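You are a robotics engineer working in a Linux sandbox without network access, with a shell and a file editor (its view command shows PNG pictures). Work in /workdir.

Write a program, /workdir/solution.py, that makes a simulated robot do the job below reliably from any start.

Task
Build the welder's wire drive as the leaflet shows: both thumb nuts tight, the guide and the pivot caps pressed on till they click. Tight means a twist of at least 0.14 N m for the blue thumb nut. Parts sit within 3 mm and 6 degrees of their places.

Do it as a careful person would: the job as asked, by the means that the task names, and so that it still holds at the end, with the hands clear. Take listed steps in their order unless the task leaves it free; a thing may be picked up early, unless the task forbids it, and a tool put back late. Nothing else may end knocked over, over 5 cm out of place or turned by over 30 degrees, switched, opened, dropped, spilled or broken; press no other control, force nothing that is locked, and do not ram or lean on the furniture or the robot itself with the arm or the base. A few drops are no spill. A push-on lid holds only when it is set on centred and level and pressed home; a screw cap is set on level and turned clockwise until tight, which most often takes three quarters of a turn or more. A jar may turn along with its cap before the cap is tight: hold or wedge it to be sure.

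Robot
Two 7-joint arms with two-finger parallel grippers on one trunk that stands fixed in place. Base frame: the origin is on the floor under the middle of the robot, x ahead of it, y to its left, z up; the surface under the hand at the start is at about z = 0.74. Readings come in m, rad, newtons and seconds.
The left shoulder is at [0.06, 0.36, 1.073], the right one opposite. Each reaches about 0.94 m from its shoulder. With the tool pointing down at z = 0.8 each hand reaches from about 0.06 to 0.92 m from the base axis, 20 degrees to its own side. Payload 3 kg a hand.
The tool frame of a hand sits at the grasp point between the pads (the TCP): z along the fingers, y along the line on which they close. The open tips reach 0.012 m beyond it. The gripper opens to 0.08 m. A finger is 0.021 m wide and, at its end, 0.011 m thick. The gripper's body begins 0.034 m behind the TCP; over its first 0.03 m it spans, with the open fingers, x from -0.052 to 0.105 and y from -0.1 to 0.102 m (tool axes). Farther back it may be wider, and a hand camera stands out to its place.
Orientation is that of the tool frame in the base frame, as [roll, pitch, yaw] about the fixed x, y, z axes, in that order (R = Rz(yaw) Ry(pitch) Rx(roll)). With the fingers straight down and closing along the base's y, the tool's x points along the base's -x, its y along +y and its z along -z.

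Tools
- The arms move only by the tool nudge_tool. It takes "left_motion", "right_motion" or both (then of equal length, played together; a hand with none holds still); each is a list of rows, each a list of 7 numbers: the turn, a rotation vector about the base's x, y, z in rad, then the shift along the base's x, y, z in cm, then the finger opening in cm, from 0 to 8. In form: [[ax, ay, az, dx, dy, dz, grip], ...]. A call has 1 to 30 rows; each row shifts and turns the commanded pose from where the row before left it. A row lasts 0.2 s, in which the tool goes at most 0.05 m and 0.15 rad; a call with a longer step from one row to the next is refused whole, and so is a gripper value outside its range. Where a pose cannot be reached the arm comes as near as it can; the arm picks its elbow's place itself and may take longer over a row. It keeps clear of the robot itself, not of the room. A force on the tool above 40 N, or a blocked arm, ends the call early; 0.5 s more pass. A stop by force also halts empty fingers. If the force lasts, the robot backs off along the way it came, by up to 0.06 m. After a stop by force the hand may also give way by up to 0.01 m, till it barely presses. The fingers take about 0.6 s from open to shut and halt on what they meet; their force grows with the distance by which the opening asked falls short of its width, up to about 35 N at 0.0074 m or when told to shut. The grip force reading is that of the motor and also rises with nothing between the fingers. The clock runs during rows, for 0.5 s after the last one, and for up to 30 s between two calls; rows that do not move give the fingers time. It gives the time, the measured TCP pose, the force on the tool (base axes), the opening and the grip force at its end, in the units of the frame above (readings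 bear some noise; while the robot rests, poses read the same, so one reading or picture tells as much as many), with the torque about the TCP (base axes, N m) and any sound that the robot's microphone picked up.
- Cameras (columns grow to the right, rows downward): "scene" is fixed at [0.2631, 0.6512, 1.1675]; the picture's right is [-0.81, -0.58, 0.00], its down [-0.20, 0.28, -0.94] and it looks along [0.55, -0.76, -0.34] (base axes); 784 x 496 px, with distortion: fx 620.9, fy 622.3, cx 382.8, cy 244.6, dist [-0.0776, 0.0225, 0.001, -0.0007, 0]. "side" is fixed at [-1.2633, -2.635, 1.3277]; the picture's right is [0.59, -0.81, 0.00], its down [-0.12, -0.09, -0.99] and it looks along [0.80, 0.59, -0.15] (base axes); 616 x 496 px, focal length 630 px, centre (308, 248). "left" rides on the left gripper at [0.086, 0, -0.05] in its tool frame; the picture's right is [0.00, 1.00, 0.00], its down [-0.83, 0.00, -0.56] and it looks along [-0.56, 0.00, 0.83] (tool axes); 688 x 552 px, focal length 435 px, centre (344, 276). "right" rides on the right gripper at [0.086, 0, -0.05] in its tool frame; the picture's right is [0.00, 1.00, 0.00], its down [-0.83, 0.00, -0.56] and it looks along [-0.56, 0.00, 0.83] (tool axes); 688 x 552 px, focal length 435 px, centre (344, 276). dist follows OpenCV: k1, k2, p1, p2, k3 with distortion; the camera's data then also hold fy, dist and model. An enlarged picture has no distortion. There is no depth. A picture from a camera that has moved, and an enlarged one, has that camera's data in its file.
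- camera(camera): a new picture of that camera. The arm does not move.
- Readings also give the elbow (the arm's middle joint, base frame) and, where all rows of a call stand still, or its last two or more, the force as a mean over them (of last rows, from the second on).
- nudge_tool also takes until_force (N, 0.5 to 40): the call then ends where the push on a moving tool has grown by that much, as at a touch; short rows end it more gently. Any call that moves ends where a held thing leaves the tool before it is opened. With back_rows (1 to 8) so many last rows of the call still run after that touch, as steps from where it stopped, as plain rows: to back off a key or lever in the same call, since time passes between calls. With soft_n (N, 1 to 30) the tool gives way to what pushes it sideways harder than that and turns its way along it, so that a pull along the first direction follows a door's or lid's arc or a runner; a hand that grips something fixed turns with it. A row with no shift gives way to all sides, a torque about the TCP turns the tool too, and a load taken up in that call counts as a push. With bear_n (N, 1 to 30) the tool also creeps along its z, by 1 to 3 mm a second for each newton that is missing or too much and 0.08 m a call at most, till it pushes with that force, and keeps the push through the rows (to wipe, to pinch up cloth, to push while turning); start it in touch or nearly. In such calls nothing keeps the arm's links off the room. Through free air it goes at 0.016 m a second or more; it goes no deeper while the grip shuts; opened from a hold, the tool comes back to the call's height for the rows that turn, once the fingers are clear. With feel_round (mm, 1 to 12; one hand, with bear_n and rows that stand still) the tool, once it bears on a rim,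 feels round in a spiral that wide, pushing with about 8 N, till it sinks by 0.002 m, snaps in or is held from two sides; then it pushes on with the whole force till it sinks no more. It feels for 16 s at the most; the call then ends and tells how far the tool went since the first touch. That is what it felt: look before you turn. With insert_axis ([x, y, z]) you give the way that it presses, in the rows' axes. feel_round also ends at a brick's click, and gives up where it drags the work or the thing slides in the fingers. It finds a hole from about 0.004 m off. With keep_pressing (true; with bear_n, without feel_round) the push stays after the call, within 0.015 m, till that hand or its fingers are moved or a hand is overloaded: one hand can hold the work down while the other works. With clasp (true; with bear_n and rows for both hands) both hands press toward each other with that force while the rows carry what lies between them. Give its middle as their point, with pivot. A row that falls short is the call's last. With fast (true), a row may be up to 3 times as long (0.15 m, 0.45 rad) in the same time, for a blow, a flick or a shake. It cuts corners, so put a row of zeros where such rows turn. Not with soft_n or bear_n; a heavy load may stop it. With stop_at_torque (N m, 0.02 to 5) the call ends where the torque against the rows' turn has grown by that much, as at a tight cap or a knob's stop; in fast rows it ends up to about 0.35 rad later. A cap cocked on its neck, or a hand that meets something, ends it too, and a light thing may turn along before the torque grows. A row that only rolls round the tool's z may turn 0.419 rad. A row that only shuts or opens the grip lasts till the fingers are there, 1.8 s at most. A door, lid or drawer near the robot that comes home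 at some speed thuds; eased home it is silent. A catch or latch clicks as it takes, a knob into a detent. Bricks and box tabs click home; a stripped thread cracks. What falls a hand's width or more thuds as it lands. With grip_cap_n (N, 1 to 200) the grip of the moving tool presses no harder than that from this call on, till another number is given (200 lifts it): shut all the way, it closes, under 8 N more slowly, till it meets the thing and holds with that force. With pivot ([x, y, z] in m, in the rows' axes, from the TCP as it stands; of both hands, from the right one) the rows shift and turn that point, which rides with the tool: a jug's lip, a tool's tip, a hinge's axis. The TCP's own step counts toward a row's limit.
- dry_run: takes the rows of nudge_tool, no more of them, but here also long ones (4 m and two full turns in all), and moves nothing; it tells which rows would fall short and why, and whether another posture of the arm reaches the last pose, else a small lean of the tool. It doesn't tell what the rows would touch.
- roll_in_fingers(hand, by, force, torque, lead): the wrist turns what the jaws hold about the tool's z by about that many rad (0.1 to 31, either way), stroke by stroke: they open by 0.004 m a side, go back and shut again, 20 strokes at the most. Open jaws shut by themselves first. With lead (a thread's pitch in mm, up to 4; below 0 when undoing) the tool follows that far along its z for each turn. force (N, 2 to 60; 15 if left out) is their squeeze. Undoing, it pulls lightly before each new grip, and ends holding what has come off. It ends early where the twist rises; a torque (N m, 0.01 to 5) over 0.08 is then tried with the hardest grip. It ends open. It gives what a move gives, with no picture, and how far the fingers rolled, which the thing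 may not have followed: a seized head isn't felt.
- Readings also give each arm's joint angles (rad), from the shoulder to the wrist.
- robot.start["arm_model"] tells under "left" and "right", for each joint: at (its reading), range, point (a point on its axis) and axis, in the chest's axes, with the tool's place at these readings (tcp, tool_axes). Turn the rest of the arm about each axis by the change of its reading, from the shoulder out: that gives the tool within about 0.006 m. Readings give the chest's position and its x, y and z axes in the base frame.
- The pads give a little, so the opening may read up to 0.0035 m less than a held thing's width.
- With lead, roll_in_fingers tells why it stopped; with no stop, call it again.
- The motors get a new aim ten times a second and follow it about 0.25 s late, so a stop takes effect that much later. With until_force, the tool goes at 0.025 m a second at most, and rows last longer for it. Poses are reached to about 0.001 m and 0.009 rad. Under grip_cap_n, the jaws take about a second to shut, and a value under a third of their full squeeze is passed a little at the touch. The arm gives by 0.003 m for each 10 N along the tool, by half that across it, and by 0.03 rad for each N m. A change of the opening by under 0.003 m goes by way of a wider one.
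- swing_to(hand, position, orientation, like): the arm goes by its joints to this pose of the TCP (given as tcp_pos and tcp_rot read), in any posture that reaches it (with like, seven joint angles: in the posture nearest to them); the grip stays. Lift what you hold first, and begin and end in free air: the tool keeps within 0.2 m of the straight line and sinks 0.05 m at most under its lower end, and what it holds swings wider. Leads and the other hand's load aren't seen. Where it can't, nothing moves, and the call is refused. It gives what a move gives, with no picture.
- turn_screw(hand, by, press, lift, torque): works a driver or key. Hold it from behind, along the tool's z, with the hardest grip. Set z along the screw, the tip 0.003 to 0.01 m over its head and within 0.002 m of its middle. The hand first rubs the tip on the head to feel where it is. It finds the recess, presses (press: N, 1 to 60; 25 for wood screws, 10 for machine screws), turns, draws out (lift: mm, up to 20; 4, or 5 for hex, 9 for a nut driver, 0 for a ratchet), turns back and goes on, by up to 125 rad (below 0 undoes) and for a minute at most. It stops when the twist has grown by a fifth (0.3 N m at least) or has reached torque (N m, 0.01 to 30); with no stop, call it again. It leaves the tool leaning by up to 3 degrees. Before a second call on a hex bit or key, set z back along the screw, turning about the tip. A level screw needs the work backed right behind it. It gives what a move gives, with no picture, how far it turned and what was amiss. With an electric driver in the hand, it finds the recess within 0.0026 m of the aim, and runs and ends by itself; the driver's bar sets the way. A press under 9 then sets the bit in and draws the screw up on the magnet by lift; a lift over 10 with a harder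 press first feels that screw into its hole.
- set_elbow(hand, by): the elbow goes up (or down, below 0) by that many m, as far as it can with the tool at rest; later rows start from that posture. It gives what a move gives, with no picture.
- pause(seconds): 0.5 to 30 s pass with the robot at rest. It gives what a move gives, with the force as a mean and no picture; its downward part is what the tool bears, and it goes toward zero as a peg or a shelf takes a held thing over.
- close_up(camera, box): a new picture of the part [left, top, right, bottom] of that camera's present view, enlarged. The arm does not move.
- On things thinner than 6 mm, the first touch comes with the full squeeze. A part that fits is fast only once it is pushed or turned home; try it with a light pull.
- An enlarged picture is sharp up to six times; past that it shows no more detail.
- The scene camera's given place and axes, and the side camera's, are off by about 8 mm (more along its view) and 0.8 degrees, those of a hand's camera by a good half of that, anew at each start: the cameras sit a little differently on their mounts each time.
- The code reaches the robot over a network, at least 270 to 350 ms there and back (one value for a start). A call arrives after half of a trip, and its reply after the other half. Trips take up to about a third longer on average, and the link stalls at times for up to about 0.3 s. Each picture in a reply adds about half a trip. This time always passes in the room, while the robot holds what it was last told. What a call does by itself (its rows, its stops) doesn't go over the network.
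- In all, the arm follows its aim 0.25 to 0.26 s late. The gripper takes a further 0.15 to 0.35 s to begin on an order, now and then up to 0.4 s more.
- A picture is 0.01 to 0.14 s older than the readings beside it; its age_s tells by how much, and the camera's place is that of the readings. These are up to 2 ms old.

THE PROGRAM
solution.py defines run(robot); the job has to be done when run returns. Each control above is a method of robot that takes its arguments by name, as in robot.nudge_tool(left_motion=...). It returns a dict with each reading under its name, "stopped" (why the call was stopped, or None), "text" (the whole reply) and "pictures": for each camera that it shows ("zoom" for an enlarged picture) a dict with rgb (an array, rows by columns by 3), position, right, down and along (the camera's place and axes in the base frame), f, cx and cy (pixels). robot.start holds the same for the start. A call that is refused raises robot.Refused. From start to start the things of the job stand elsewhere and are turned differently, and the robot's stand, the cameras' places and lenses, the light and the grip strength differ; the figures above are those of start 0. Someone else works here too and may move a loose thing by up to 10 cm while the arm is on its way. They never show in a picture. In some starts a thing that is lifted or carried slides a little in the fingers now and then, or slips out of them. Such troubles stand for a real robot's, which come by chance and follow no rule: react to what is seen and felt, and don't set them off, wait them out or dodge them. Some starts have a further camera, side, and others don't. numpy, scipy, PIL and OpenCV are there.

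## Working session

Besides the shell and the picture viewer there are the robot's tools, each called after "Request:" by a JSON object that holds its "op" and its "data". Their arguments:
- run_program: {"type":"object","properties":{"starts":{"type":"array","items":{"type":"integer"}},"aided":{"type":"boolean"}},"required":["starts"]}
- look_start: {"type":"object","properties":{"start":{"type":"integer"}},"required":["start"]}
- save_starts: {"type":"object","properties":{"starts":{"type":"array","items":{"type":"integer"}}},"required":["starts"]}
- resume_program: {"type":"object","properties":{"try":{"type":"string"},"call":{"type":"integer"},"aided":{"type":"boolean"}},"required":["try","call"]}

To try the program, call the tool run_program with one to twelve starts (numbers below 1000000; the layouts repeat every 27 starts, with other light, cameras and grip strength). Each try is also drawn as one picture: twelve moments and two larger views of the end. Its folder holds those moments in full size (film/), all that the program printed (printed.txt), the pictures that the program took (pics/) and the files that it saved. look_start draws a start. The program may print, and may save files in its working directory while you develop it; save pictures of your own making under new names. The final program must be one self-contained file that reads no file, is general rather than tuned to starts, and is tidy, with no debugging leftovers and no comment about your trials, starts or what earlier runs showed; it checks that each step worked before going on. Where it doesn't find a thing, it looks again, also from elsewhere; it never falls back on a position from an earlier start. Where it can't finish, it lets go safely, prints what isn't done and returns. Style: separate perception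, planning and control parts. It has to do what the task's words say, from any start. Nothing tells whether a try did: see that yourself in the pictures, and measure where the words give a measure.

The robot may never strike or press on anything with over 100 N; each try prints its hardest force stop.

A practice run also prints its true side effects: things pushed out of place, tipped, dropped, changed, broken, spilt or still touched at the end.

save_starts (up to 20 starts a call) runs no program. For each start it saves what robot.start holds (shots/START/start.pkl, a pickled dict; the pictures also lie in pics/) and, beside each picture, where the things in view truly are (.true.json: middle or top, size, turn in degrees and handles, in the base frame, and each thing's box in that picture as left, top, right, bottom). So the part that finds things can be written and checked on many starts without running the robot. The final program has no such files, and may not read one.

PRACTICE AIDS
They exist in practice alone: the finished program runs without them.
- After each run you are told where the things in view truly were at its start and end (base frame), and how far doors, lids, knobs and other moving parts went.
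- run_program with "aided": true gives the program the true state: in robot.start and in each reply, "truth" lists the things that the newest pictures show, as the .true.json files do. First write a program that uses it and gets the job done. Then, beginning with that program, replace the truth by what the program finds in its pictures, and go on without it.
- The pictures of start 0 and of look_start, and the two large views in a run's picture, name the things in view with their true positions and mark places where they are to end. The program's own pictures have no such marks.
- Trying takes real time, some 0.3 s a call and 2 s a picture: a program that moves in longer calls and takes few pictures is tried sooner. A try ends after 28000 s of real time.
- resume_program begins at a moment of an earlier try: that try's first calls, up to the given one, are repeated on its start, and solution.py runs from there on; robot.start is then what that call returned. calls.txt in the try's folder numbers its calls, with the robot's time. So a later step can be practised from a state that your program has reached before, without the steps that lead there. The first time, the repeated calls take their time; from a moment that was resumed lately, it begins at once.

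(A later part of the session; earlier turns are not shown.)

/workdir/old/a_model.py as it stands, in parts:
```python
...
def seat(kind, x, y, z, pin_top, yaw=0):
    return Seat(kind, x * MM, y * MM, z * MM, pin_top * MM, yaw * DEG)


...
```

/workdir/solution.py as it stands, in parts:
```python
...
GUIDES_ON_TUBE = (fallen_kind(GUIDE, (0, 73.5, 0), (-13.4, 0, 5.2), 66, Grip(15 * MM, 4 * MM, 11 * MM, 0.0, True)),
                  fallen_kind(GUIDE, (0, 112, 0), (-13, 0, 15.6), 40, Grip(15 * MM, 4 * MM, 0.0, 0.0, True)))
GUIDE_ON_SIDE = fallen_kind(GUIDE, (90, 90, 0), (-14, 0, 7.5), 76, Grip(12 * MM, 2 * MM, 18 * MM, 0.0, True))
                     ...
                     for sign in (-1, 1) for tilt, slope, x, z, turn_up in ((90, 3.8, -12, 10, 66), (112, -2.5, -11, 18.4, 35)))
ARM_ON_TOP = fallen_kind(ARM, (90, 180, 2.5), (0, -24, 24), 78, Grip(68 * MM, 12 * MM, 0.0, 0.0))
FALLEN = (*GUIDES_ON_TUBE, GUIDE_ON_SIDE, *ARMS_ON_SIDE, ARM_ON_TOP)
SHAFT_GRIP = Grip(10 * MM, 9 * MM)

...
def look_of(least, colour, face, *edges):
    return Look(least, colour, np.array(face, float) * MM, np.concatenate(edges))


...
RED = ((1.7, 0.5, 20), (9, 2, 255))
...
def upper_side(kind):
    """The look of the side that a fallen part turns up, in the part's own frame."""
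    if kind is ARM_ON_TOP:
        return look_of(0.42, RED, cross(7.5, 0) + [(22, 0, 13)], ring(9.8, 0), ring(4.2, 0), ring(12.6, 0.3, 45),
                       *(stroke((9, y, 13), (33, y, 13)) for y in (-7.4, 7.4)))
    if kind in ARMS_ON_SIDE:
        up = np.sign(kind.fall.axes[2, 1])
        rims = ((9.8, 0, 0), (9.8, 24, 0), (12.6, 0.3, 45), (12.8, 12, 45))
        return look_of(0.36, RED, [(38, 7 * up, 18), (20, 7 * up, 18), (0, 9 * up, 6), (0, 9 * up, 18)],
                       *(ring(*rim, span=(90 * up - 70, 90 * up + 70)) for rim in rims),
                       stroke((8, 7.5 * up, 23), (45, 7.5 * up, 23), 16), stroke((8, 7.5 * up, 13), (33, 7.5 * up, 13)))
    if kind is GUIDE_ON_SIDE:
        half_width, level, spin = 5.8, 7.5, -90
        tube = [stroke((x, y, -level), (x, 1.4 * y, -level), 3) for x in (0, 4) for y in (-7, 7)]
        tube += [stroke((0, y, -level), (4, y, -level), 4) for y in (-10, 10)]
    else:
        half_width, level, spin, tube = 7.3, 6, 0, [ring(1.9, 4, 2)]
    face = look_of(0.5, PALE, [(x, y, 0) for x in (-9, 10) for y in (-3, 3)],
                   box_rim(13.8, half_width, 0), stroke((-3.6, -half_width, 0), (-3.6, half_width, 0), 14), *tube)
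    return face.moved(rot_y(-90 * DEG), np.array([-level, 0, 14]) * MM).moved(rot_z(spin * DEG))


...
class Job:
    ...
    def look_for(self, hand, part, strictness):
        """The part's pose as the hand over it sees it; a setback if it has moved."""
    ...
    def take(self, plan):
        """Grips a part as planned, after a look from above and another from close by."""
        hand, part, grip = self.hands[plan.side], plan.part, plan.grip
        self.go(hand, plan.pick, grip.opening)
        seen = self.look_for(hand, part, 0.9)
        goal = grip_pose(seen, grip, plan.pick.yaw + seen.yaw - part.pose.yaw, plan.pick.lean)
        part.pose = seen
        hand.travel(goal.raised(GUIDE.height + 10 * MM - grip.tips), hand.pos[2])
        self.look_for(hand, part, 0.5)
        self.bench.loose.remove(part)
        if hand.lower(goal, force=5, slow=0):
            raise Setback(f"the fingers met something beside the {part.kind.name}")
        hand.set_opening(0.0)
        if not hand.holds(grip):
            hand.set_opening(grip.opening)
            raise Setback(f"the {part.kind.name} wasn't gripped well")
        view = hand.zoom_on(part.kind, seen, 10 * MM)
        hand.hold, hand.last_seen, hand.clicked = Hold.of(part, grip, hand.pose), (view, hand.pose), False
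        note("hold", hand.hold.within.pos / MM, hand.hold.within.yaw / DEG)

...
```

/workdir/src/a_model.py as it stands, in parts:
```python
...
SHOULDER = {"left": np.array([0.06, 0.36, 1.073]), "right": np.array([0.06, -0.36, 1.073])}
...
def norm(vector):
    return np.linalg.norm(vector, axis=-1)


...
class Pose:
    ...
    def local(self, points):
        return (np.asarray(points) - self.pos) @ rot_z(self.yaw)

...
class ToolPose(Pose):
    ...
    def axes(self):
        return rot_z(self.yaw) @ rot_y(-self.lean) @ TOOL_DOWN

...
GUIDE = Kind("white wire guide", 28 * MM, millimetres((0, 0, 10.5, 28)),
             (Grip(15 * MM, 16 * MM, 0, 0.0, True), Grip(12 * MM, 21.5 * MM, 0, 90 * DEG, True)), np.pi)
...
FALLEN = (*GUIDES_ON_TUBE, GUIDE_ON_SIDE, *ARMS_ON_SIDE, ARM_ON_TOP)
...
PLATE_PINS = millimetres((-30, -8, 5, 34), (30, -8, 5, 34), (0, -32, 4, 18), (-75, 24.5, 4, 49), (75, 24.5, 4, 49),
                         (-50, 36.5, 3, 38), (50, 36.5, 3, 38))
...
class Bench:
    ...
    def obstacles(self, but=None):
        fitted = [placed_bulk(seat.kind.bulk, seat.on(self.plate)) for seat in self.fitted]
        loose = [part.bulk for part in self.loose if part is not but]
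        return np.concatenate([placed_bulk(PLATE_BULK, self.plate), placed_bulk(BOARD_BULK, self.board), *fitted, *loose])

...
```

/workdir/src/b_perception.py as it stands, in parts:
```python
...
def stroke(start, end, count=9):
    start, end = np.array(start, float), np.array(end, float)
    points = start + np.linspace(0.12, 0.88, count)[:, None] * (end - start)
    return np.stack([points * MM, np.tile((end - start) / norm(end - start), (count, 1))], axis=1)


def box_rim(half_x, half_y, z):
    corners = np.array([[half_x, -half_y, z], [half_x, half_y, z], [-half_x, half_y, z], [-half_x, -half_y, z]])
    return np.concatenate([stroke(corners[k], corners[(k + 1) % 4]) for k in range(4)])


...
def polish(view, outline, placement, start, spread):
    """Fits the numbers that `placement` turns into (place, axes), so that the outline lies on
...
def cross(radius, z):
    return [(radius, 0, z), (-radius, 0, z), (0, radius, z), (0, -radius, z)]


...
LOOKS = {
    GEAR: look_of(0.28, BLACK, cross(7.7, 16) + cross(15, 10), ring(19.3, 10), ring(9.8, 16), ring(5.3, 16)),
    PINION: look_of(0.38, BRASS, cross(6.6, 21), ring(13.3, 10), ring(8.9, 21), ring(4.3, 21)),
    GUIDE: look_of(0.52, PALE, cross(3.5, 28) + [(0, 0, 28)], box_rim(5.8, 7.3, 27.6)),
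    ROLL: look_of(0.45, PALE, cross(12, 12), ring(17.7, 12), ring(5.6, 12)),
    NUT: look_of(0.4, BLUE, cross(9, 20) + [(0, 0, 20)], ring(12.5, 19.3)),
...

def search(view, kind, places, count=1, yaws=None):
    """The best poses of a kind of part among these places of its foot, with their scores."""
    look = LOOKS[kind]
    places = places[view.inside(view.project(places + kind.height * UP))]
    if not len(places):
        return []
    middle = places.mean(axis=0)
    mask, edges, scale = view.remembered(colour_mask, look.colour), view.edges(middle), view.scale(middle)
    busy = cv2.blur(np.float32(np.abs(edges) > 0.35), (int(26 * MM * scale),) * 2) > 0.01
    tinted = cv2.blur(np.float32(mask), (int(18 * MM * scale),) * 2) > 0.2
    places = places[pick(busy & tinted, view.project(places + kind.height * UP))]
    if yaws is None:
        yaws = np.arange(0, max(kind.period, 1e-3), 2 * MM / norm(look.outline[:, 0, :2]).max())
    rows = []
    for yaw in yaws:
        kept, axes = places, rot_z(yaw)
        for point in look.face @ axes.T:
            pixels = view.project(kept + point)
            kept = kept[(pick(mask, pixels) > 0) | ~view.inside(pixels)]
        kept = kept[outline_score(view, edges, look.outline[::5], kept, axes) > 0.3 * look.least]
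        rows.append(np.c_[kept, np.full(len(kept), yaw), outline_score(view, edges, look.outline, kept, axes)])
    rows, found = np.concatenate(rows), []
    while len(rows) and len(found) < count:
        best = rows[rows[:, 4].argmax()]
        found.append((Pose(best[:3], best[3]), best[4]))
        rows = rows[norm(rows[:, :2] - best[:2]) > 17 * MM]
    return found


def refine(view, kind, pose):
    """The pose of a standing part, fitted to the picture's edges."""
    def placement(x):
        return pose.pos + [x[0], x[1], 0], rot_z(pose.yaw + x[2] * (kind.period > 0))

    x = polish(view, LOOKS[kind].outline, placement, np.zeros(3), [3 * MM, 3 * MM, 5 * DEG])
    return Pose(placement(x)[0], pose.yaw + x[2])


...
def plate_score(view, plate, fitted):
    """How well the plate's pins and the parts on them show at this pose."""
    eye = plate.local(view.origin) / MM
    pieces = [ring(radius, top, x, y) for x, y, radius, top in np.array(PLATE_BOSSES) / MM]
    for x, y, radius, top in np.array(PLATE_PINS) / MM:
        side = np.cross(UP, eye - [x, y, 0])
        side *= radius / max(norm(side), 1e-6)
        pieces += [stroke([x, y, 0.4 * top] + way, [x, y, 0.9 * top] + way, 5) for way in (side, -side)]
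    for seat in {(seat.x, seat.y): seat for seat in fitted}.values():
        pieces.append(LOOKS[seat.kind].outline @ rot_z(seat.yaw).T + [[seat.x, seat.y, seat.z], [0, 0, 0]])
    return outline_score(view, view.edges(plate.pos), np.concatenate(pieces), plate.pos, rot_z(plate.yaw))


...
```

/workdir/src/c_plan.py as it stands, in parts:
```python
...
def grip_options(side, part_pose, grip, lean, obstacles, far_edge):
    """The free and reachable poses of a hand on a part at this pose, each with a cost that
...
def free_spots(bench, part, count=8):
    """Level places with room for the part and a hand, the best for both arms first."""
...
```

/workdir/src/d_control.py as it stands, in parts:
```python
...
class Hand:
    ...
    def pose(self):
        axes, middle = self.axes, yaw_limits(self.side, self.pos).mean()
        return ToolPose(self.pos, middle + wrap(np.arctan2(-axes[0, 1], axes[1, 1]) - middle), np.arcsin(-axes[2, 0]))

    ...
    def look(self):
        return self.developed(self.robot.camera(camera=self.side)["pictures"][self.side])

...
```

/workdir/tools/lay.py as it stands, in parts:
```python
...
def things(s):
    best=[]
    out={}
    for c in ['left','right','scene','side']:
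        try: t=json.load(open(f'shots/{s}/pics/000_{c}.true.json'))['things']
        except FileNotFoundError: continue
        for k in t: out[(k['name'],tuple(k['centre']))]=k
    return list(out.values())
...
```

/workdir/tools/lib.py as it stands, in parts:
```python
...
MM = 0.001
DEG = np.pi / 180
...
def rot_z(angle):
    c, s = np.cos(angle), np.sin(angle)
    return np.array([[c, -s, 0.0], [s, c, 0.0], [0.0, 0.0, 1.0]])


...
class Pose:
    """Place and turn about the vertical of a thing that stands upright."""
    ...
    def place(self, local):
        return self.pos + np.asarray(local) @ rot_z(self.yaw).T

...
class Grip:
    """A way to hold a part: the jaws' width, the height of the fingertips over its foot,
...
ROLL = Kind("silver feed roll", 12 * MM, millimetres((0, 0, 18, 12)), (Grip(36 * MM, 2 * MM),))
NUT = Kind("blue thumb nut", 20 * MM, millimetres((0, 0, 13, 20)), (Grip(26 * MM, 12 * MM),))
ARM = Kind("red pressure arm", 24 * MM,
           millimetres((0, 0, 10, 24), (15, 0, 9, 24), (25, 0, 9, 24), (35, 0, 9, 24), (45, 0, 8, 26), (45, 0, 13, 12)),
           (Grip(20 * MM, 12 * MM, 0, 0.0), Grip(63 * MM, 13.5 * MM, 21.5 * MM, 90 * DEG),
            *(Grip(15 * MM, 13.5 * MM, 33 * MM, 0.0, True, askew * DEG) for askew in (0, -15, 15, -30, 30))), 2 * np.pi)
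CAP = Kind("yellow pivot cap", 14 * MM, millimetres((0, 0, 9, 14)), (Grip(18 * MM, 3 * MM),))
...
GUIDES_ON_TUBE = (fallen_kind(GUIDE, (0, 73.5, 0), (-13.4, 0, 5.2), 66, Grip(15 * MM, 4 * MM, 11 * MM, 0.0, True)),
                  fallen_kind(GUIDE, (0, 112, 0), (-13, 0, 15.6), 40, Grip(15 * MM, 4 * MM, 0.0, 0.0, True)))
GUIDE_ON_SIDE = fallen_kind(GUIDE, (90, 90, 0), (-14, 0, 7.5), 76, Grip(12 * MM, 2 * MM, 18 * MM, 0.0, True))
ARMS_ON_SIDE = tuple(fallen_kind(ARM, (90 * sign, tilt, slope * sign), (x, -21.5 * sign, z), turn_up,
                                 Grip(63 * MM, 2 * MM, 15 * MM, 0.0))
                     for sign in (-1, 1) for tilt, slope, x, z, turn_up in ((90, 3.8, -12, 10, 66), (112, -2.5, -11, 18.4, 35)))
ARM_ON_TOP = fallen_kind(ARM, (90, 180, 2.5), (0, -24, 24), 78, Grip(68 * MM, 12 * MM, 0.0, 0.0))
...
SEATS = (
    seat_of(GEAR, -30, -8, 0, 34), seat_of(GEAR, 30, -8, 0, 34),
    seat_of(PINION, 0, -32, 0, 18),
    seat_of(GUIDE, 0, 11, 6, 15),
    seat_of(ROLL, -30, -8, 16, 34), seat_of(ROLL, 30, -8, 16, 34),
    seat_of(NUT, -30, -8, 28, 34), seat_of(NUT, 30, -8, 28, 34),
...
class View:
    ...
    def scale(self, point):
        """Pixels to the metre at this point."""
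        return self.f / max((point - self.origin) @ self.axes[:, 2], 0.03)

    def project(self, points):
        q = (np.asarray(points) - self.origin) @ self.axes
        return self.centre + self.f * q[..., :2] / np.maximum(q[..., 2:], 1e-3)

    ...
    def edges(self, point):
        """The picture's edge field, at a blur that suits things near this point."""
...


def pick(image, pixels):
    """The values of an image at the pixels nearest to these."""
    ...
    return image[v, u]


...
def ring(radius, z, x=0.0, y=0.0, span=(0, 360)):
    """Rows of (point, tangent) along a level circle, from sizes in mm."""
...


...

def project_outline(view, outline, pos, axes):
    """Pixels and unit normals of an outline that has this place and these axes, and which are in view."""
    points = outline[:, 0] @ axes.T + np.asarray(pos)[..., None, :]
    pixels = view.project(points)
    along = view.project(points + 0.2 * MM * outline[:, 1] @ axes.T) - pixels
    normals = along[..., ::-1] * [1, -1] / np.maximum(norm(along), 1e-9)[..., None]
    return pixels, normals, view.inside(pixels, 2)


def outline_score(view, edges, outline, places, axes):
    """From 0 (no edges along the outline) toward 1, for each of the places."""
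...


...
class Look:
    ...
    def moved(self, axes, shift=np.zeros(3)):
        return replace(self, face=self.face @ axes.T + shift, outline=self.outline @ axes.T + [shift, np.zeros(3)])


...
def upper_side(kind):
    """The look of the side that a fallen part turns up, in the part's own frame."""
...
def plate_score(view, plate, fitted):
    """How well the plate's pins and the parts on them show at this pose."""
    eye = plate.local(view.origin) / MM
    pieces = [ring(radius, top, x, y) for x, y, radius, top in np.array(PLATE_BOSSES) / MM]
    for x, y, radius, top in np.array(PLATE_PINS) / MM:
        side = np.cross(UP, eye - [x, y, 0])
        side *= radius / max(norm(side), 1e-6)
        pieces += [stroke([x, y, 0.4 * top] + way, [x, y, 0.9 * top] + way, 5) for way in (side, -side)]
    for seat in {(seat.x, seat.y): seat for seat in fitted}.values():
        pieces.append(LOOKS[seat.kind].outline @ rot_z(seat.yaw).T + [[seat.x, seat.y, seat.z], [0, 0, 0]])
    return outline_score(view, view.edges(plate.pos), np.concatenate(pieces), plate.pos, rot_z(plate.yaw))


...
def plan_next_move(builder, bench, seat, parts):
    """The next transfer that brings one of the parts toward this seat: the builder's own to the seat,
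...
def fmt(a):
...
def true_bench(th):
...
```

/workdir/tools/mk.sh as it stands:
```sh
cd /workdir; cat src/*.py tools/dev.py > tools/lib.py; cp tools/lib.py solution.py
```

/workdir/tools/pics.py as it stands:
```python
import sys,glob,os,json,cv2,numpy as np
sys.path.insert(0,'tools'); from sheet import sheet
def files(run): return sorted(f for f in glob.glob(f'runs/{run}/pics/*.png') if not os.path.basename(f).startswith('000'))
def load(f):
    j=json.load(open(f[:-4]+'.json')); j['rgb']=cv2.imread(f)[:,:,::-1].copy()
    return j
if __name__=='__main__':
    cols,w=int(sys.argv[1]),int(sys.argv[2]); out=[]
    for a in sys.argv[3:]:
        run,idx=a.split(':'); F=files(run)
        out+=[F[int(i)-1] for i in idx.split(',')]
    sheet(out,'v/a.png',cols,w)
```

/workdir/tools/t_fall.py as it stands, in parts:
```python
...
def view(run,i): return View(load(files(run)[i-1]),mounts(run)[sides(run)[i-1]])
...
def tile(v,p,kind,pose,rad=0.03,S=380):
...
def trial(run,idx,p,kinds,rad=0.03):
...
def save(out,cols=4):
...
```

Request:
{"op": "run_program", "data": {"starts": [1,9,8]}}

```text
start 1: the program ran to its end; ended at 175 s after 49 calls; force stops 0; side effects: none; picture: runs/017_start1/film.png
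truly, at the start (base frame, m): drive plate middle [0.646, 0.218, 0.787], turned 90.0 degrees; brass pinion middle [0.628, -0.066, 0.77], turned -90.0 degrees; black roll gear middle [0.619, 0.033, 0.768], turned 163.0 degrees; silver feed roll middle [0.628, -0.151, 0.766], turned -90.0 degrees; red pressure arm middle [0.809, 0.015, 0.773], turned -90.0 degrees; black roll gear middle [0.712, 0.024, 0.768], turned -90.0 degrees; silver feed roll middle [0.698, -0.151, 0.766], turned -90.0 degrees; red pressure arm middle [0.81, -0.095, 0.773], turned -90.0 degrees; blue thumb nut middle [0.702, -0.033, 0.77], turned 115.0 degrees; yellow pivot cap middle [0.673, -0.097, 0.767], turned -15.0 degrees; blue thumb nut middle [0.761, -0.16, 0.77], turned -118.0 degrees; yellow pivot cap middle [0.752, -0.117, 0.767], turned 38.0 degrees; white wire guide middle [0.617, -0.021, 0.774], turned -78.0 degrees; drive parts board middle [0.718, -0.061, 0.75], turned -90.0 degrees
truly, at the end (base frame, m): drive plate middle [0.646, 0.218, 0.787], turned 90.0 degrees; brass pinion middle [0.628, -0.066, 0.77], turned -90.0 degrees; black roll gear middle [0.619, 0.033, 0.768], turned 163.0 degrees; silver feed roll middle [0.628, -0.151, 0.766], turned -90.0 degrees; red pressure arm middle [0.809, 0.015, 0.773], turned -90.0 degrees; black roll gear middle [0.712, 0.024, 0.768], turned -90.0 degrees; silver feed roll middle [0.698, -0.151, 0.766], turned -90.0 degrees; red pressure arm middle [0.81, -0.095, 0.773], turned -90.0 degrees; blue thumb nut middle [0.702, -0.033, 0.77], turned 115.0 degrees; yellow pivot cap middle [0.673, -0.097, 0.767], turned -15.0 degrees; blue thumb nut middle [0.761, -0.16, 0.77], turned -118.0 degrees; yellow pivot cap middle [0.752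, -0.117, 0.767], turned 38.0 degrees; white wire guide middle [0.652, -0.019, 0.771], turned -177.0 degrees
white wire guide ['NOPLAN guideF1'] pic 18

start 9: the program ran to its end; ended at 166 s after 43 calls; force stops 0; side effects: none; picture: runs/017_start9/film.png
truly, at the start (base frame, m): drive plate middle [0.654, 0.286, 0.787], turned -78.0 degrees; brass pinion middle [0.608, 0.005, 0.77], turned -53.0 degrees; black roll gear middle [0.6, 0.092, 0.768], turned -102.0 degrees; silver feed roll middle [0.624, -0.095, 0.766], turned -87.0 degrees; red pressure arm middle [0.797, 0.081, 0.773], turned -87.0 degrees; black roll gear middle [0.699, 0.084, 0.768], turned -87.0 degrees; silver feed roll middle [0.684, -0.101, 0.766], turned 10.0 degrees; red pressure arm middle [0.799, -0.067, 0.773], turned 96.0 degrees; blue thumb nut middle [0.694, 0.024, 0.77], turned 10.0 degrees; yellow pivot cap middle [0.724, -0.036, 0.767], turned -170.0 degrees; blue thumb nut middle [0.782, 0.005, 0.77], turned -38.0 degrees; yellow pivot cap middle [0.757, -0.098, 0.767], turned -87.0 degrees; white wire guide middle [0.735, 0.035, 0.774], turned -63.0 degrees; drive parts board middle [0.709, -0.001, 0.75], turned -87.0 degrees
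truly, at the end (base frame, m): drive plate middle [0.654, 0.286, 0.787], turned -78.0 degrees; brass pinion middle [0.608, 0.005, 0.77], turned -53.0 degrees; black roll gear middle [0.6, 0.092, 0.768], turned -102.0 degrees; silver feed roll middle [0.624, -0.095, 0.766], turned -87.0 degrees; red pressure arm middle [0.797, 0.081, 0.773], turned -87.0 degrees; black roll gear middle [0.699, 0.084, 0.768], turned -87.0 degrees; silver feed roll middle [0.684, -0.101, 0.766], turned 10.0 degrees; red pressure arm middle [0.799, -0.067, 0.773], turned 96.0 degrees; blue thumb nut middle [0.694, 0.024, 0.77], turned 10.0 degrees; yellow pivot cap middle [0.724, -0.036, 0.767], turned -170.0 degrees; blue thumb nut middle [0.782, 0.005, 0.77], turned -38.0 degrees; yellow pivot cap middle [0.757, -0.098, 0.767], turned -87.0 degrees; white wire guide middle [0.659, -0.05, 0.771], turned -152.0 degrees
white wire guide ['NOPLAN guideF1'] pic 16

start 8: the program ran to its end; ended at 622 s after 208 calls; force stops 0; side effects: none; picture: runs/017_start8/film.png
truly, at the start (base frame, m): drive plate middle [0.771, 0.165, 0.787], turned -139.0 degrees; brass pinion middle [0.632, -0.127, 0.77], turned -102.0 degrees; black roll gear middle [0.656, -0.04, 0.768], turned -102.0 degrees; silver feed roll middle [0.614, -0.21, 0.766], turned -102.0 degrees; red pressure arm middle [0.739, -0.029, 0.773], turned 167.0 degrees; black roll gear middle [0.717, -0.087, 0.768], turned 105.0 degrees; silver feed roll middle [0.682, -0.225, 0.766], turned -102.0 degrees; red pressure arm middle [0.828, -0.153, 0.773], turned -90.0 degrees; blue thumb nut middle [0.691, -0.139, 0.77], turned -102.0 degrees; yellow pivot cap middle [0.751, -0.201, 0.767],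 turned -102.0 degrees; blue thumb nut middle [0.796, -0.237, 0.77], turned -89.0 degrees; yellow pivot cap middle [0.74, -0.248, 0.767], turned -102.0 degrees; white wire guide middle [0.841, -0.078, 0.774], turned -132.0 degrees; drive parts board middle [0.721, -0.141, 0.75], turned -102.0 degrees
truly, at the end (base frame, m): drive plate middle [0.771, 0.165, 0.787], turned -139.0 degrees; brass pinion middle [0.632, -0.127, 0.77], turned -102.0 degrees; black roll gear middle [0.656, -0.04, 0.768], turned -102.0 degrees; silver feed roll middle [0.614, -0.21, 0.766], turned -102.0 degrees; red pressure arm middle [0.739, -0.029, 0.773], turned 167.0 degrees; black roll gear middle [0.717, -0.087, 0.768], turned 105.0 degrees; silver feed roll middle [0.682, -0.225, 0.766], turned -102.0 degrees; red pressure arm middle [0.625, 0.071, 0.752], turned 98.0 degrees; blue thumb nut middle [0.691, -0.139, 0.77], turned -102.0 degrees; yellow pivot cap middle [0.751, -0.201, 0.767], turned -102.0 degrees; blue thumb nut middle [0.796, -0.236, 0.77], turned -89.0 degrees; yellow pivot cap middle [0.74, -0.248, 0.767], turned -102.0 degrees; white wire guide middle [0.841, -0.078, 0.774], turned -132.0 degrees; drive parts board middle [0.721, -0.141, 0.75], turned -102.0 degrees
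no topple white wire guide
red pressure arm ['armF3 tip20', "the fallen red pressure arm isn't where it was", 'armF3 tip20', "the fallen red pressure arm isn't where it was", 'armF3 tip20', "the fallen red pressure arm isn't where it was", 'armF3 tip20', "the fallen red pressure arm isn't where it was", 'armF3 tip20', "the fallen red pressure arm isn't where it was", 'armF3 tip20', "the fallen red pressure arm isn't where it was", 'armF3 tip20', "the fallen red pressure arm isn't where it was", 'armF3 tip20', "the fallen red pressure arm isn't where it was", 'armF3 tip20', "the fallen red pressure arm isn't where it was"] pic 88
```

```bash
cd /workdir && grep -h "^identify" runs/017_start1/notes.txt runs/017_start9/notes.txt | cut -c1-80; echo; grep -n "^identify\|^PLAN\|^locate\|^pic\|SETB" runs/017_start8/notes.txt | tail -32 | cut -c1-130; python3 tools/pics.py 4 400 017_start1:17,18 017_start9:15,16 017_start8:82,83,84,85
```

```text
identify guideF0 0.43 0.15 [644.93 -20.11 759.64] 208.86
identify guideF0 0.48 0.37 [646.53 -20.11 759.64] 0.00
identify guideF1 0.75 0.80 [651.34 -18.51 759.64] 186.04
identify guideF1 0.80 0.76 [652.14 -19.31 759.64] 186.04
identify guideF2 0.46 0.27 [649.76 -19.29 759.64] 189.84
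identify guideF2 0.35 0.45 [652.16 -18.49 759.64] 181.93
identify armF3 0.34 0.13 [823.83  12.79 739.64] 182.71
identify armF6 0.38 0.12 [828.02   8.97 739.64] 180.71
identify guideF0 0.44 0.43 [655.24 -52.29 759.8 ] 28.81
identify guideF0 0.45 0.44 [660.04 -51.49 759.8 ] 28.81
identify guideF1 0.75 0.81 [660.05 -49.89 759.8 ] 207.50
identify guideF1 0.81 0.76 [660.05 -50.69 759.8 ] 207.50
identify guideF2 0.36 0.19 [666.46 -46.67 759.8 ] 118.65
identify guideF2 0.34 0.32 [657.66 -51.47 759.8 ] 205.66

393:pic 76 right
396:pic 77 left
398:pic 78 left
399:identify armF3 0.54 0.63 [623.47  69.32 739.56] 189.01
400:identify armF3 0.59 0.53 [623.47  72.52 739.56] 189.01
401:identify armF6 0.23 0.16 [609.26  78.3  739.56] 15.85
403:pic 79 left
405:pic 80 left
406:identify guide 0.40 0.25 [759.93 202.5  785.56] 134.38
407:identify guideF0 0.34 0.03 [757.5  178.47 785.56] 223.26
408:identify guideF1 0.32 0.08 [759.11 180.88 785.56] 214.66
410:PLAN arm right cost 3.5 w63 askew 0 seat False lean 20 yaw 8->117 at [608.  66. 756.] to [ 791. -133.  795.] armF3 -46.0
413:pic 81 right
414:locate armF3 0.43 [0.8 2.4 0. ]
416:pic 82 right
417:locate armF3 0.33 [-4.8 -3.2  0. ]
418:SETBACK the fallen red pressure arm isn't where it was
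420:pic 83 right
423:pic 84 left
425:pic 85 left
426:identify armF3 0.54 0.54 [623.93  66.17 739.56] 185.86
427:identify armF3 0.57 0.50 [623.93  70.97 739.56] 185.86
428:identify armF6 0.25 0.19 [611.31  75.16 739.56] 22.19
430:pic 86 left
432:pic 87 left
433:identify guideF0 0.35 0.08 [757.73 177.97 785.56] 223.26
434:identify guideF0 0.34 0.14 [774.53 205.17 785.56] 309.69
435:identify guideF1 0.33 0.10 [759.34 180.37 785.56] 214.66
437:PLAN arm right cost 3.5 w63 askew 0 seat False lean 20 yaw 8->117 at [608.  66. 756.] to [ 791. -133.  795.] armF3 -46.0
440:pic 88 right
441:locate armF3 0.43 [ 2.4 -5.6  0. ]
442:SETBACK the fallen red pressure arm isn't where it was
```

View /workdir/v/a.png

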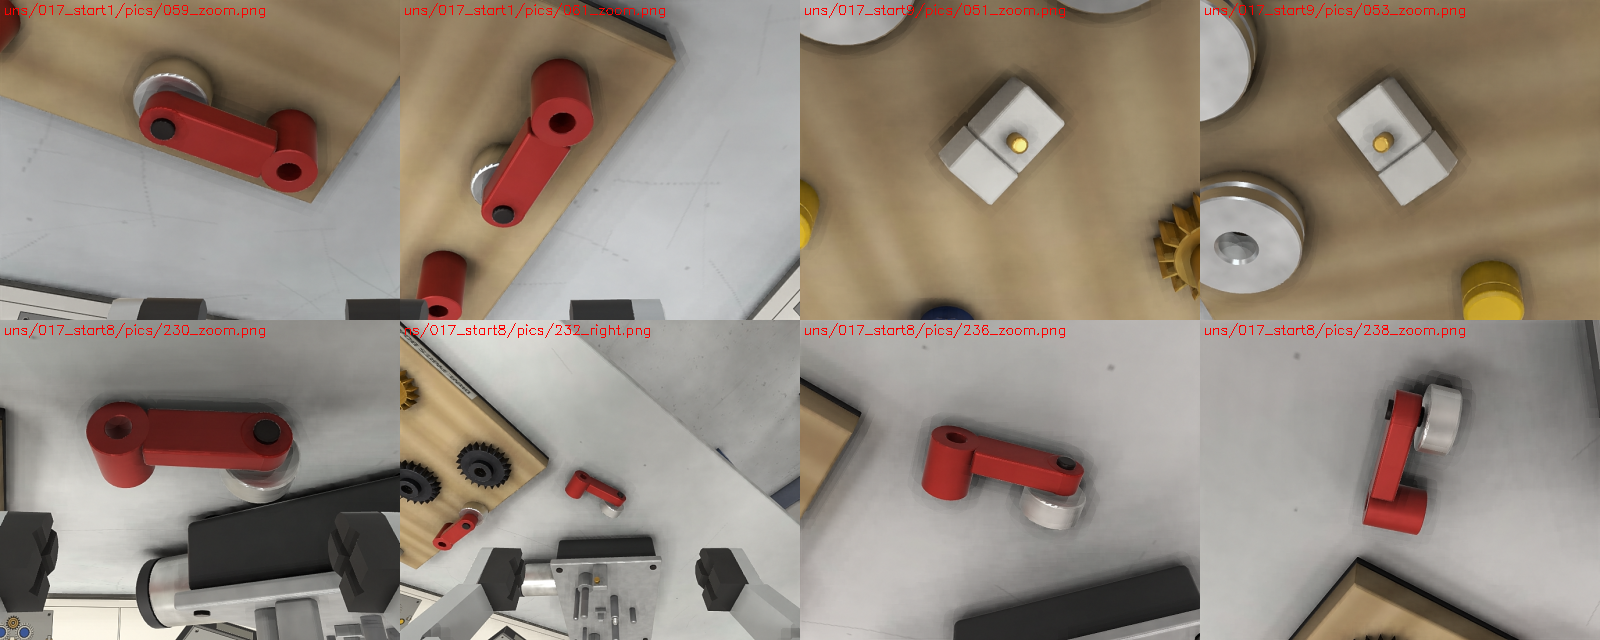

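```bash
cd /workdir && cat > tools/t_fall4.py <<'E'
from t_fall import *
from scipy.optimize import minimize
run='017_start8'; p=np.array([0.625,0.070,0.752]); idx=(81,82,84,85); V=[view(run,i) for i in idx]
def ax_of(x): return rot_z(x[3]*DEG)@Rotation.from_euler('zyx',[-90,x[4],-x[5]],degrees=True).as_matrix()
O=np.concatenate([upper_side(ARMS_ON_SIDE[0]).outline,ring(9.8,24),ring(4.2,24),ring(3.8,26,45)])
best=None
for tilt in (80,90,100):
    f=lambda x:-np.mean([outline_score(v,v.edges(p),O,x[:3]*MM,ax_of(x)) for v in V])
    foot=Pose(np.array([0.6239,0.069,0.7396]),187*DEG).place(ARMS_ON_SIDE[0].fall.foot)
    x0=np.r_[foot*1000,187,tilt,3.]
    r=minimize(f,x0,method='Nelder-Mead',options=dict(initial_simplex=np.vstack([x0,x0+np.diag([2,2,2,3,5,3.])]),maxfev=900))
    print(r.x,-r.fun)
    if best is None or r.fun<best[0]: best=(r.fun,r.x)
x=best[1]; out=[]
for v in V:
    im=tile(v,p,None,None,0.045,400); uv=v.project(p); k=200/(0.045*v.scale(p))
    for q in v.project(x[:3]*MM+O[:,0]@ax_of(x).T): cv2.circle(im,tuple(np.int32((q-uv)*k+200)),1,(0,255,0),-1)
    out.append(im)
save(out)
E
cd tools && sh -c 'cd ..; sh tools/mk.sh' && python3 t_fall4.py; grep "^identify armF3" ../runs/017_start8/notes.txt | cut -c1-70 | awk 'NR%2==1'; ls ../shots | head -3; sed -n 1,12p plansim.py
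```

```text
[638.91  47.88 750.02 186.85  86.71   2.17] 0.463506273359518
[638.99  47.89 751.86 187.2   90.57   3.77] 0.5062852542801669
[640.63  48.3  751.29 186.11  95.34   4.47] 0.4503697197462489
identify armF3 0.59 0.62 [623.95  66.81 739.56] 189.01
identify armF3 0.53 0.57 [623.74  66.11 739.56] 185.86
identify armF3 0.61 0.63 [623.63  68.23 739.56] 189.01
identify armF3 0.62 0.60 [623.81  67.55 739.56] 189.01
identify armF3 0.30 0.34 [746.44 -26.21 759.56] 255.17
identify armF3 0.64 0.63 [623.87  68.36 739.56] 189.01
identify armF3 0.60 0.63 [623.57  68.85 739.56] 189.01
identify armF3 0.62 0.61 [623.85  67.14 739.56] 189.01
identify armF3 0.54 0.63 [623.47  69.32 739.56] 189.01
identify armF3 0.54 0.54 [623.93  66.17 739.56] 185.86
0
1
10
import os,sys,time; os.environ['NO_NOTES']='1'; sys.path.insert(0,'tools')
from lib import *
from lay import things
for s in map(int,sys.argv[1:]):
    b=true_bench(things(s)); out=[]; t=time.time()
    for seat in SEATS:
        o=fmt(seat.kind)
        for _ in range(3):
            plan=plan_next_move("left",b,seat,[p for p in b.loose if p.kind is seat.kind])
            if plan is None: o+=' NONE'; part=[p for p in b.loose if p.kind is seat.kind][0]; break
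            part=plan.part; g=plan.grip
            extra=plan.cost-abs(plan.pick.lean)/8/DEG-2*(g is not seat.kind.grips[0])-abs(g.askew)/15/DEG
```

View /workdir/v/a.png

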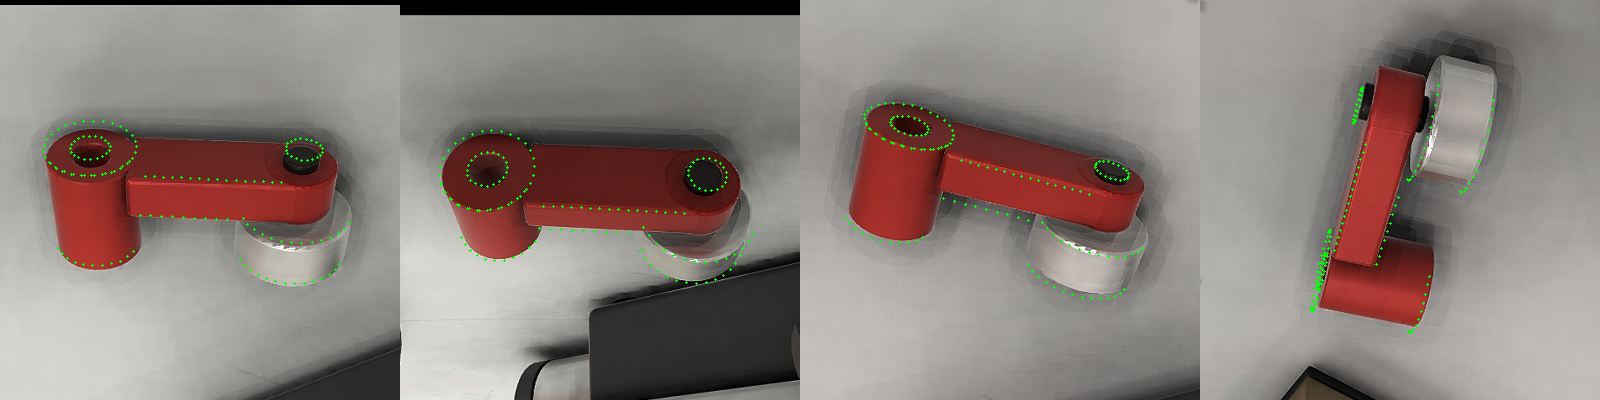

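```bash
cd /workdir && cat > tools/ed.py <<'E'
def sub(path, old, new, count=1):
    s=open(path).read()
    assert s.count(old)>=1, (path, old[:60])
    open(path,'w').write(s.replace(old,new,count))
def between(path, a, b, new):
    s=open(path).read(); i=s.index(a); j=s.index(b,i)
    open(path,'w').write(s[:i]+new+s[j:])
A,B,C,D,J=('/workdir/src/'+n for n in ('a_model.py','b_perception.py','c_plan.py','d_control.py','e_job.py'))
E
python3 - <<'E'
import sys; sys.path.insert(0,'tools'); from ed import *
sub(B,'def box_rim(','''def flanks(start, end, radius, eye, count):
    """The two sides of a cylinder as seen from the eye."""
    side = np.cross(np.subtract(end, start), eye - start)
    side *= radius / max(norm(side), 1e-6)
    return np.concatenate([stroke(start + way, end + way, count) for way in (side, -side)])


def box_rim(''')
between(B,'''    for x, y, radius, top in np.array(PLATE_PINS) / MM:''','    for seat in {(seat.x','''    pieces += [flanks([x, y, 0.4 * top], [x, y, 0.9 * top], radius, eye, 5) for x, y, radius, top in np.array(PLATE_PINS) / MM]
''')
sub(B,'def search(view,','''def outline_of(kind, view, pose):
    """A part's edges in this view. An arm on its side shows the flanks of its boss and its roller too."""
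    if kind not in ARMS_ON_SIDE:
        return LOOKS[kind].outline
    ends = kind.fall.foot / MM + np.array([[0, 0, 0], [0, 0, 24], [45, 0, 0], [45, 0, 12]]) @ kind.fall.axes.T
    eye = pose.local(view.origin) / MM
    return np.concatenate([LOOKS[kind].outline, flanks(*ends[:2], 10, eye, 14), flanks(*ends[2:], 13, eye, 7)])


def search(view,''')
sub(B,'''        kept, axes = places, rot_z(yaw)
''','''        kept, axes, outline = places, rot_z(yaw), outline_of(kind, view, Pose(middle, yaw))
''')
sub(B,'outline_score(view, edges, look.outline[::5], kept, axes)','outline_score(view, edges, outline[::5], kept, axes)')
sub(B,'outline_score(view, edges, look.outline, kept, axes)','outline_score(view, edges, outline, kept, axes)')
sub(B,'x = polish(view, LOOKS[kind].outline, placement','x = polish(view, outline_of(kind, view, pose), placement')
E
sh tools/mk.sh; cat > tools/t_fall5.py <<'E'
from t_fall import *
out=trial('017_start8',[76,77,78,81,82,84,85,88],[0.625,0.07,0.7396],AS[1:3],0.045)
trial('015_start147',[98,99,100,101],[0.637,-0.045,0.76],AS[1:3],0.045)
save(out)
from lay import things
b=true_bench(things(1)); g=[p for p in b.loose if p.kind is GUIDE][0]; g.kind=FALLEN[1]; g.pose=Pose(np.array([0.652,-0.019,0.76]),186*DEG)
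for side in SHOULDER:
    for lean in (20,10,0): print(side,lean,[(round(p.yaw/DEG),round(c,1)) for p,c in grip_options(side,g.pose,g.kind.grips[0],lean*DEG,b.obstacles(but=g),b.far_edge)])
print(free_spots(b,g),g.kind.radius)
E
cd tools; python3 t_fall5.py | sed 's/np.float64//g'
```

```text
76 [('armF3', (0.47), [626.8, 67.5], 188), ('armF4', (0.36), [621.9, 63.3], 193)]
77 [('armF3', (0.56), [624.4, 68.6], 188), ('armF4', (0.33), [616.4, 66.5], 187)]
78 [('armF3', (0.51), [624.0, 68.4], 189), ('armF4', (0.44), [626.0, 71.4], 189)]
81 [('armF3', (0.37), [626.8, 68.0], 189), ('armF4', (0.35), [619.0, 65.1], 189)]
82 [('armF3', (0.33), [617.3, 66.1], 190), ('armF4', (0.39), [615.2, 68.7], 28)]
84 [('armF3', (0.57), [624.4, 68.6], 188), ('armF4', (0.34), [618.7, 66.4], 196)]
85 [('armF3', (0.51), [624.4, 68.5], 187), ('armF4', (0.44), [626.2, 71.4], 189)]
88 [('armF3', (0.37), [626.8, 67.9], 189), ('armF4', (0.36), [619.1, 65.0], 189)]
98 [('armF3', (0.41), [639.2, -43.0], 350), ('armF4', (0.62), [636.1, -41.7], 346)]
99 [('armF3', (0.34), [639.2, -41.5], 346), ('armF4', (0.64), [636.0, -41.4], 345)]
100 [('armF3', (0.47), [640.4, -42.0], 348), ('armF4', (0.56), [637.0, -43.0], 345)]
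101 [('armF3', (0.42), [639.6, -45.6], 349), ('armF4', (0.55), [637.0, -43.8], 346)]
left 20 [(-174, 0.0), (6, 0.0)]
left 10 [(-174, 0.0), (6, 0.0)]
left 0 [(-174, 0.0), (6, 0.0)]
right 20 [(6, 0.0), (186, 0.0)]
right 10 [(6, 0.0), (186, 0.0)]
right 0 [(6, 0.0), (186, 0.0)]
[array([ 0.65, -0.02,  0.76]), array([ 0.67, -0.01,  0.76]), array([ 0.68, -0.07,  0.76]), array([ 0.61, -0.02,  0.76]), array([ 0.71, -0.08,  0.76]), array([ 0.66, -0.04,  0.76]), array([ 0.74, -0.02,  0.76]), array([ 0.66, -0.13,  0.76])] 0.013745143490983757
```

```bash
cd /workdir && python3 - <<'E'
import sys; sys.path.insert(0,'tools'); from ed import *
sub(A,"40, Grip(15 * MM, 4 * MM, 0.0, 0.0, True))","40, Grip(15 * MM, 3 * MM, 8 * MM, 0.0, True))")
between(B,'def outline_of(','def search(view,','''def outline_of(kind, view, pose):
    """A part's edges in this view. An arm on its side also shows the flanks of its boss and its
    roller, and its top or its foot."""
    if kind not in ARMS_ON_SIDE:
        return LOOKS[kind].outline
    eye = (pose.local(view.origin) - kind.fall.foot) @ kind.fall.axes / MM
    pieces = [flanks([0, 0, 0], [0, 0, 24], 10, eye, 14), flanks([45, 0, 0], [45, 0, 12], 13, eye, 7)]
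    if abs(eye[2]) > 0.25 * norm(eye):
        pieces.append(LOOKS[ARM].outline if eye[2] > 0 else upper_side(ARM_ON_TOP).outline)
    return np.concatenate([LOOKS[kind].outline, moved_outline(np.concatenate(pieces), kind.fall.axes, kind.fall.foot)])


''')
sub(B,'outline=self.outline @ axes.T + [shift, np.zeros(3)])','outline=moved_outline(self.outline, axes, shift))')
sub(B,'def project_outline(','''def moved_outline(outline, axes, shift):
    return outline @ axes.T + [shift, np.zeros(3)]


def project_outline(''')
sub(B,"pieces.append(LOOKS[seat.kind].outline @ rot_z(seat.yaw).T + [[seat.x, seat.y, seat.z], [0, 0, 0]])","pieces.append(moved_outline(LOOKS[seat.kind].outline, rot_z(seat.yaw), [seat.x, seat.y, seat.z]))")
E
sh tools/mk.sh; cat > tools/t_fall5.py <<'E'
from t_fall import *
out=trial('017_start8',[76,77,78,81,82,84,85,88],[0.625,0.07,0.7396],AS[1:3],0.045)
trial('015_start147',[98,99,100,101],[0.637,-0.045,0.76],AS[1:3],0.045)
E
cat > tools/t_tip.py <<'E'
from t_fall import *
from lay import things
import time
for s in (1,8,19):
  for n,kind in enumerate(FALLEN):
    if n in (5,6): continue
    b=true_bench(things(s)); out=[]; t=time.time()
    g=[p for p in b.loose if p.kind is kind.standing][0]; mid=g.pose.place(g.kind.middle); seat=[x for x in SEATS if x.kind is kind.standing][0]
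    b.loose=[p for p in b.loose if p is g or p.kind in ((ROLL,NUT,ARM,CAP) if kind.standing is GUIDE else (ARM,CAP))]; b.fitted=list(SEATS[:SEATS.index(seat)])
    for yaw in range(0,360,60):
        g.kind=kind; g.pose=Pose(mid,yaw*DEG)
        p=plan_next_move('left',b,seat,[g])
        out.append('NONE' if p is None else f"{'S' if p.target else 'T'}{p.side[0]}{p.pick.lean/DEG:.0f}/{p.cost:.1f}")
    print(s,fmt(kind),' '.join(out),f'{(time.time()-t)/6:.1f}s')
E
cd tools; python3 t_fall5.py | sed 's/np.float64//g' & python3 t_tip.py > /tmp/tip.txt; wait; cat /tmp/tip.txt
```

```text
76 [('armF3', (0.46), [626.9, 67.6], 189), ('armF4', (0.37), [619.2, 65.3], 188)]
77 [('armF3', (0.55), [624.4, 68.6], 188), ('armF4', (0.33), [616.4, 66.5], 187)]
78 [('armF3', (0.51), [624.0, 68.4], 189), ('armF4', (0.44), [626.0, 71.4], 189)]
81 [('armF3', (0.41), [626.3, 68.1], 190), ('armF4', (0.34), [619.3, 65.1], 190)]
82 [('armF3', (0.33), [623.5, 66.1], 177), ('armF4', (0.32), [611.2, 66.1], 353)]
84 [('armF3', (0.55), [624.4, 68.6], 189), ('armF4', (0.34), [618.7, 66.4], 196)]
85 [('armF3', (0.51), [624.4, 68.5], 187), ('armF4', (0.44), [626.2, 71.4], 189)]
88 [('armF3', (0.41), [626.3, 67.9], 190), ('armF4', (0.35), [619.4, 65.0], 190)]
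98 [('armF3', (0.36), [640.0, -43.1], 348), ('armF4', (0.59), [636.2, -41.7], 346)]
99 [('armF3', (0.31), [640.6, -42.4], 341), ('armF4', (0.57), [636.3, -41.6], 346)]
100 [('armF3', (0.47), [640.4, -42.0], 348), ('armF4', (0.5), [637.3, -43.1], 345)]
101 [('armF3', (0.34), [640.2, -45.4], 348), ('armF4', (0.49), [637.2, -43.7], 345)]
1 guideF0 Tl20/2.0 Tl20/2.1 Tl20/2.2 Tr20/2.2 Tr20/2.1 Tr20/2.0 0.8s
1 guideF1 Tl10/1.5 Tl10/1.5 Tl10/1.6 Tr10/1.7 Tr10/1.6 Tr10/1.5 0.9s
1 guideF2 Tl20/3.8 Tl20/3.3 Tl20/3.4 Tr20/3.5 Tr20/3.4 Tr20/3.3 0.6s
1 armF3 Sl-16/4.0 NONE Tl10/4.5 Tr20/2.2 Tr20/3.6 NONE 2.9s
1 armF4 Sl-16/4.0 NONE Tl10/2.4 Tl10/0.9 Tr20/2.9 NONE 5.5s
1 armF7 NONE NONE NONE NONE NONE NONE 7.3s
8 guideF0 Sr-16/4.0 NONE NONE Tr20/2.2 Tr20/3.8 NONE 4.1s
8 guideF1 Sr-16/3.9 NONE NONE Tr20/1.8 Tr20/3.9 NONE 14.5s
8 guideF2 Sr-20/4.6 NONE NONE Tr20/3.5 Tr20/5.4 NONE 3.8s
8 armF3 Sr0/0.0 Tl10/2.7 Tl10/2.8 Tr20/2.2 Tr20/2.1 Tr10/2.6 0.9s
8 armF4 Tr0/0.4 Tl0/0.4 Tl0/0.5 Tr0/0.5 Tr0/0.4 Tr0/0.3 0.1s
8 armF7 NONE NONE NONE NONE NONE NONE 8.8s
19 guideF0 Tr10/2.7 Sl0/0.7 Tl20/2.2 Tr20/4.0 Tr20/2.1 Tr20/2.0 0.9s
19 guideF1 Tr10/1.5 Tl10/2.1 Tl10/1.6 Tl10/2.6 Tr10/1.6 Tr10/1.5 1.6s
19 guideF2 Sr0/0.1 Sl0/0.2 Tl20/3.4 Sl4/2.5 Tr20/3.4 Tr20/3.3 0.8s
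19 armF3 Sl-24/4.6 NONE Tl20/4.2 Tl20/2.2 NONE NONE 4.2s
19 armF4 Sl-24/4.6 NONE Tl20/3.5 Tl20/1.5 NONE NONE 7.9s
19 armF7 NONE NONE NONE NONE NONE NONE 10.7s
```

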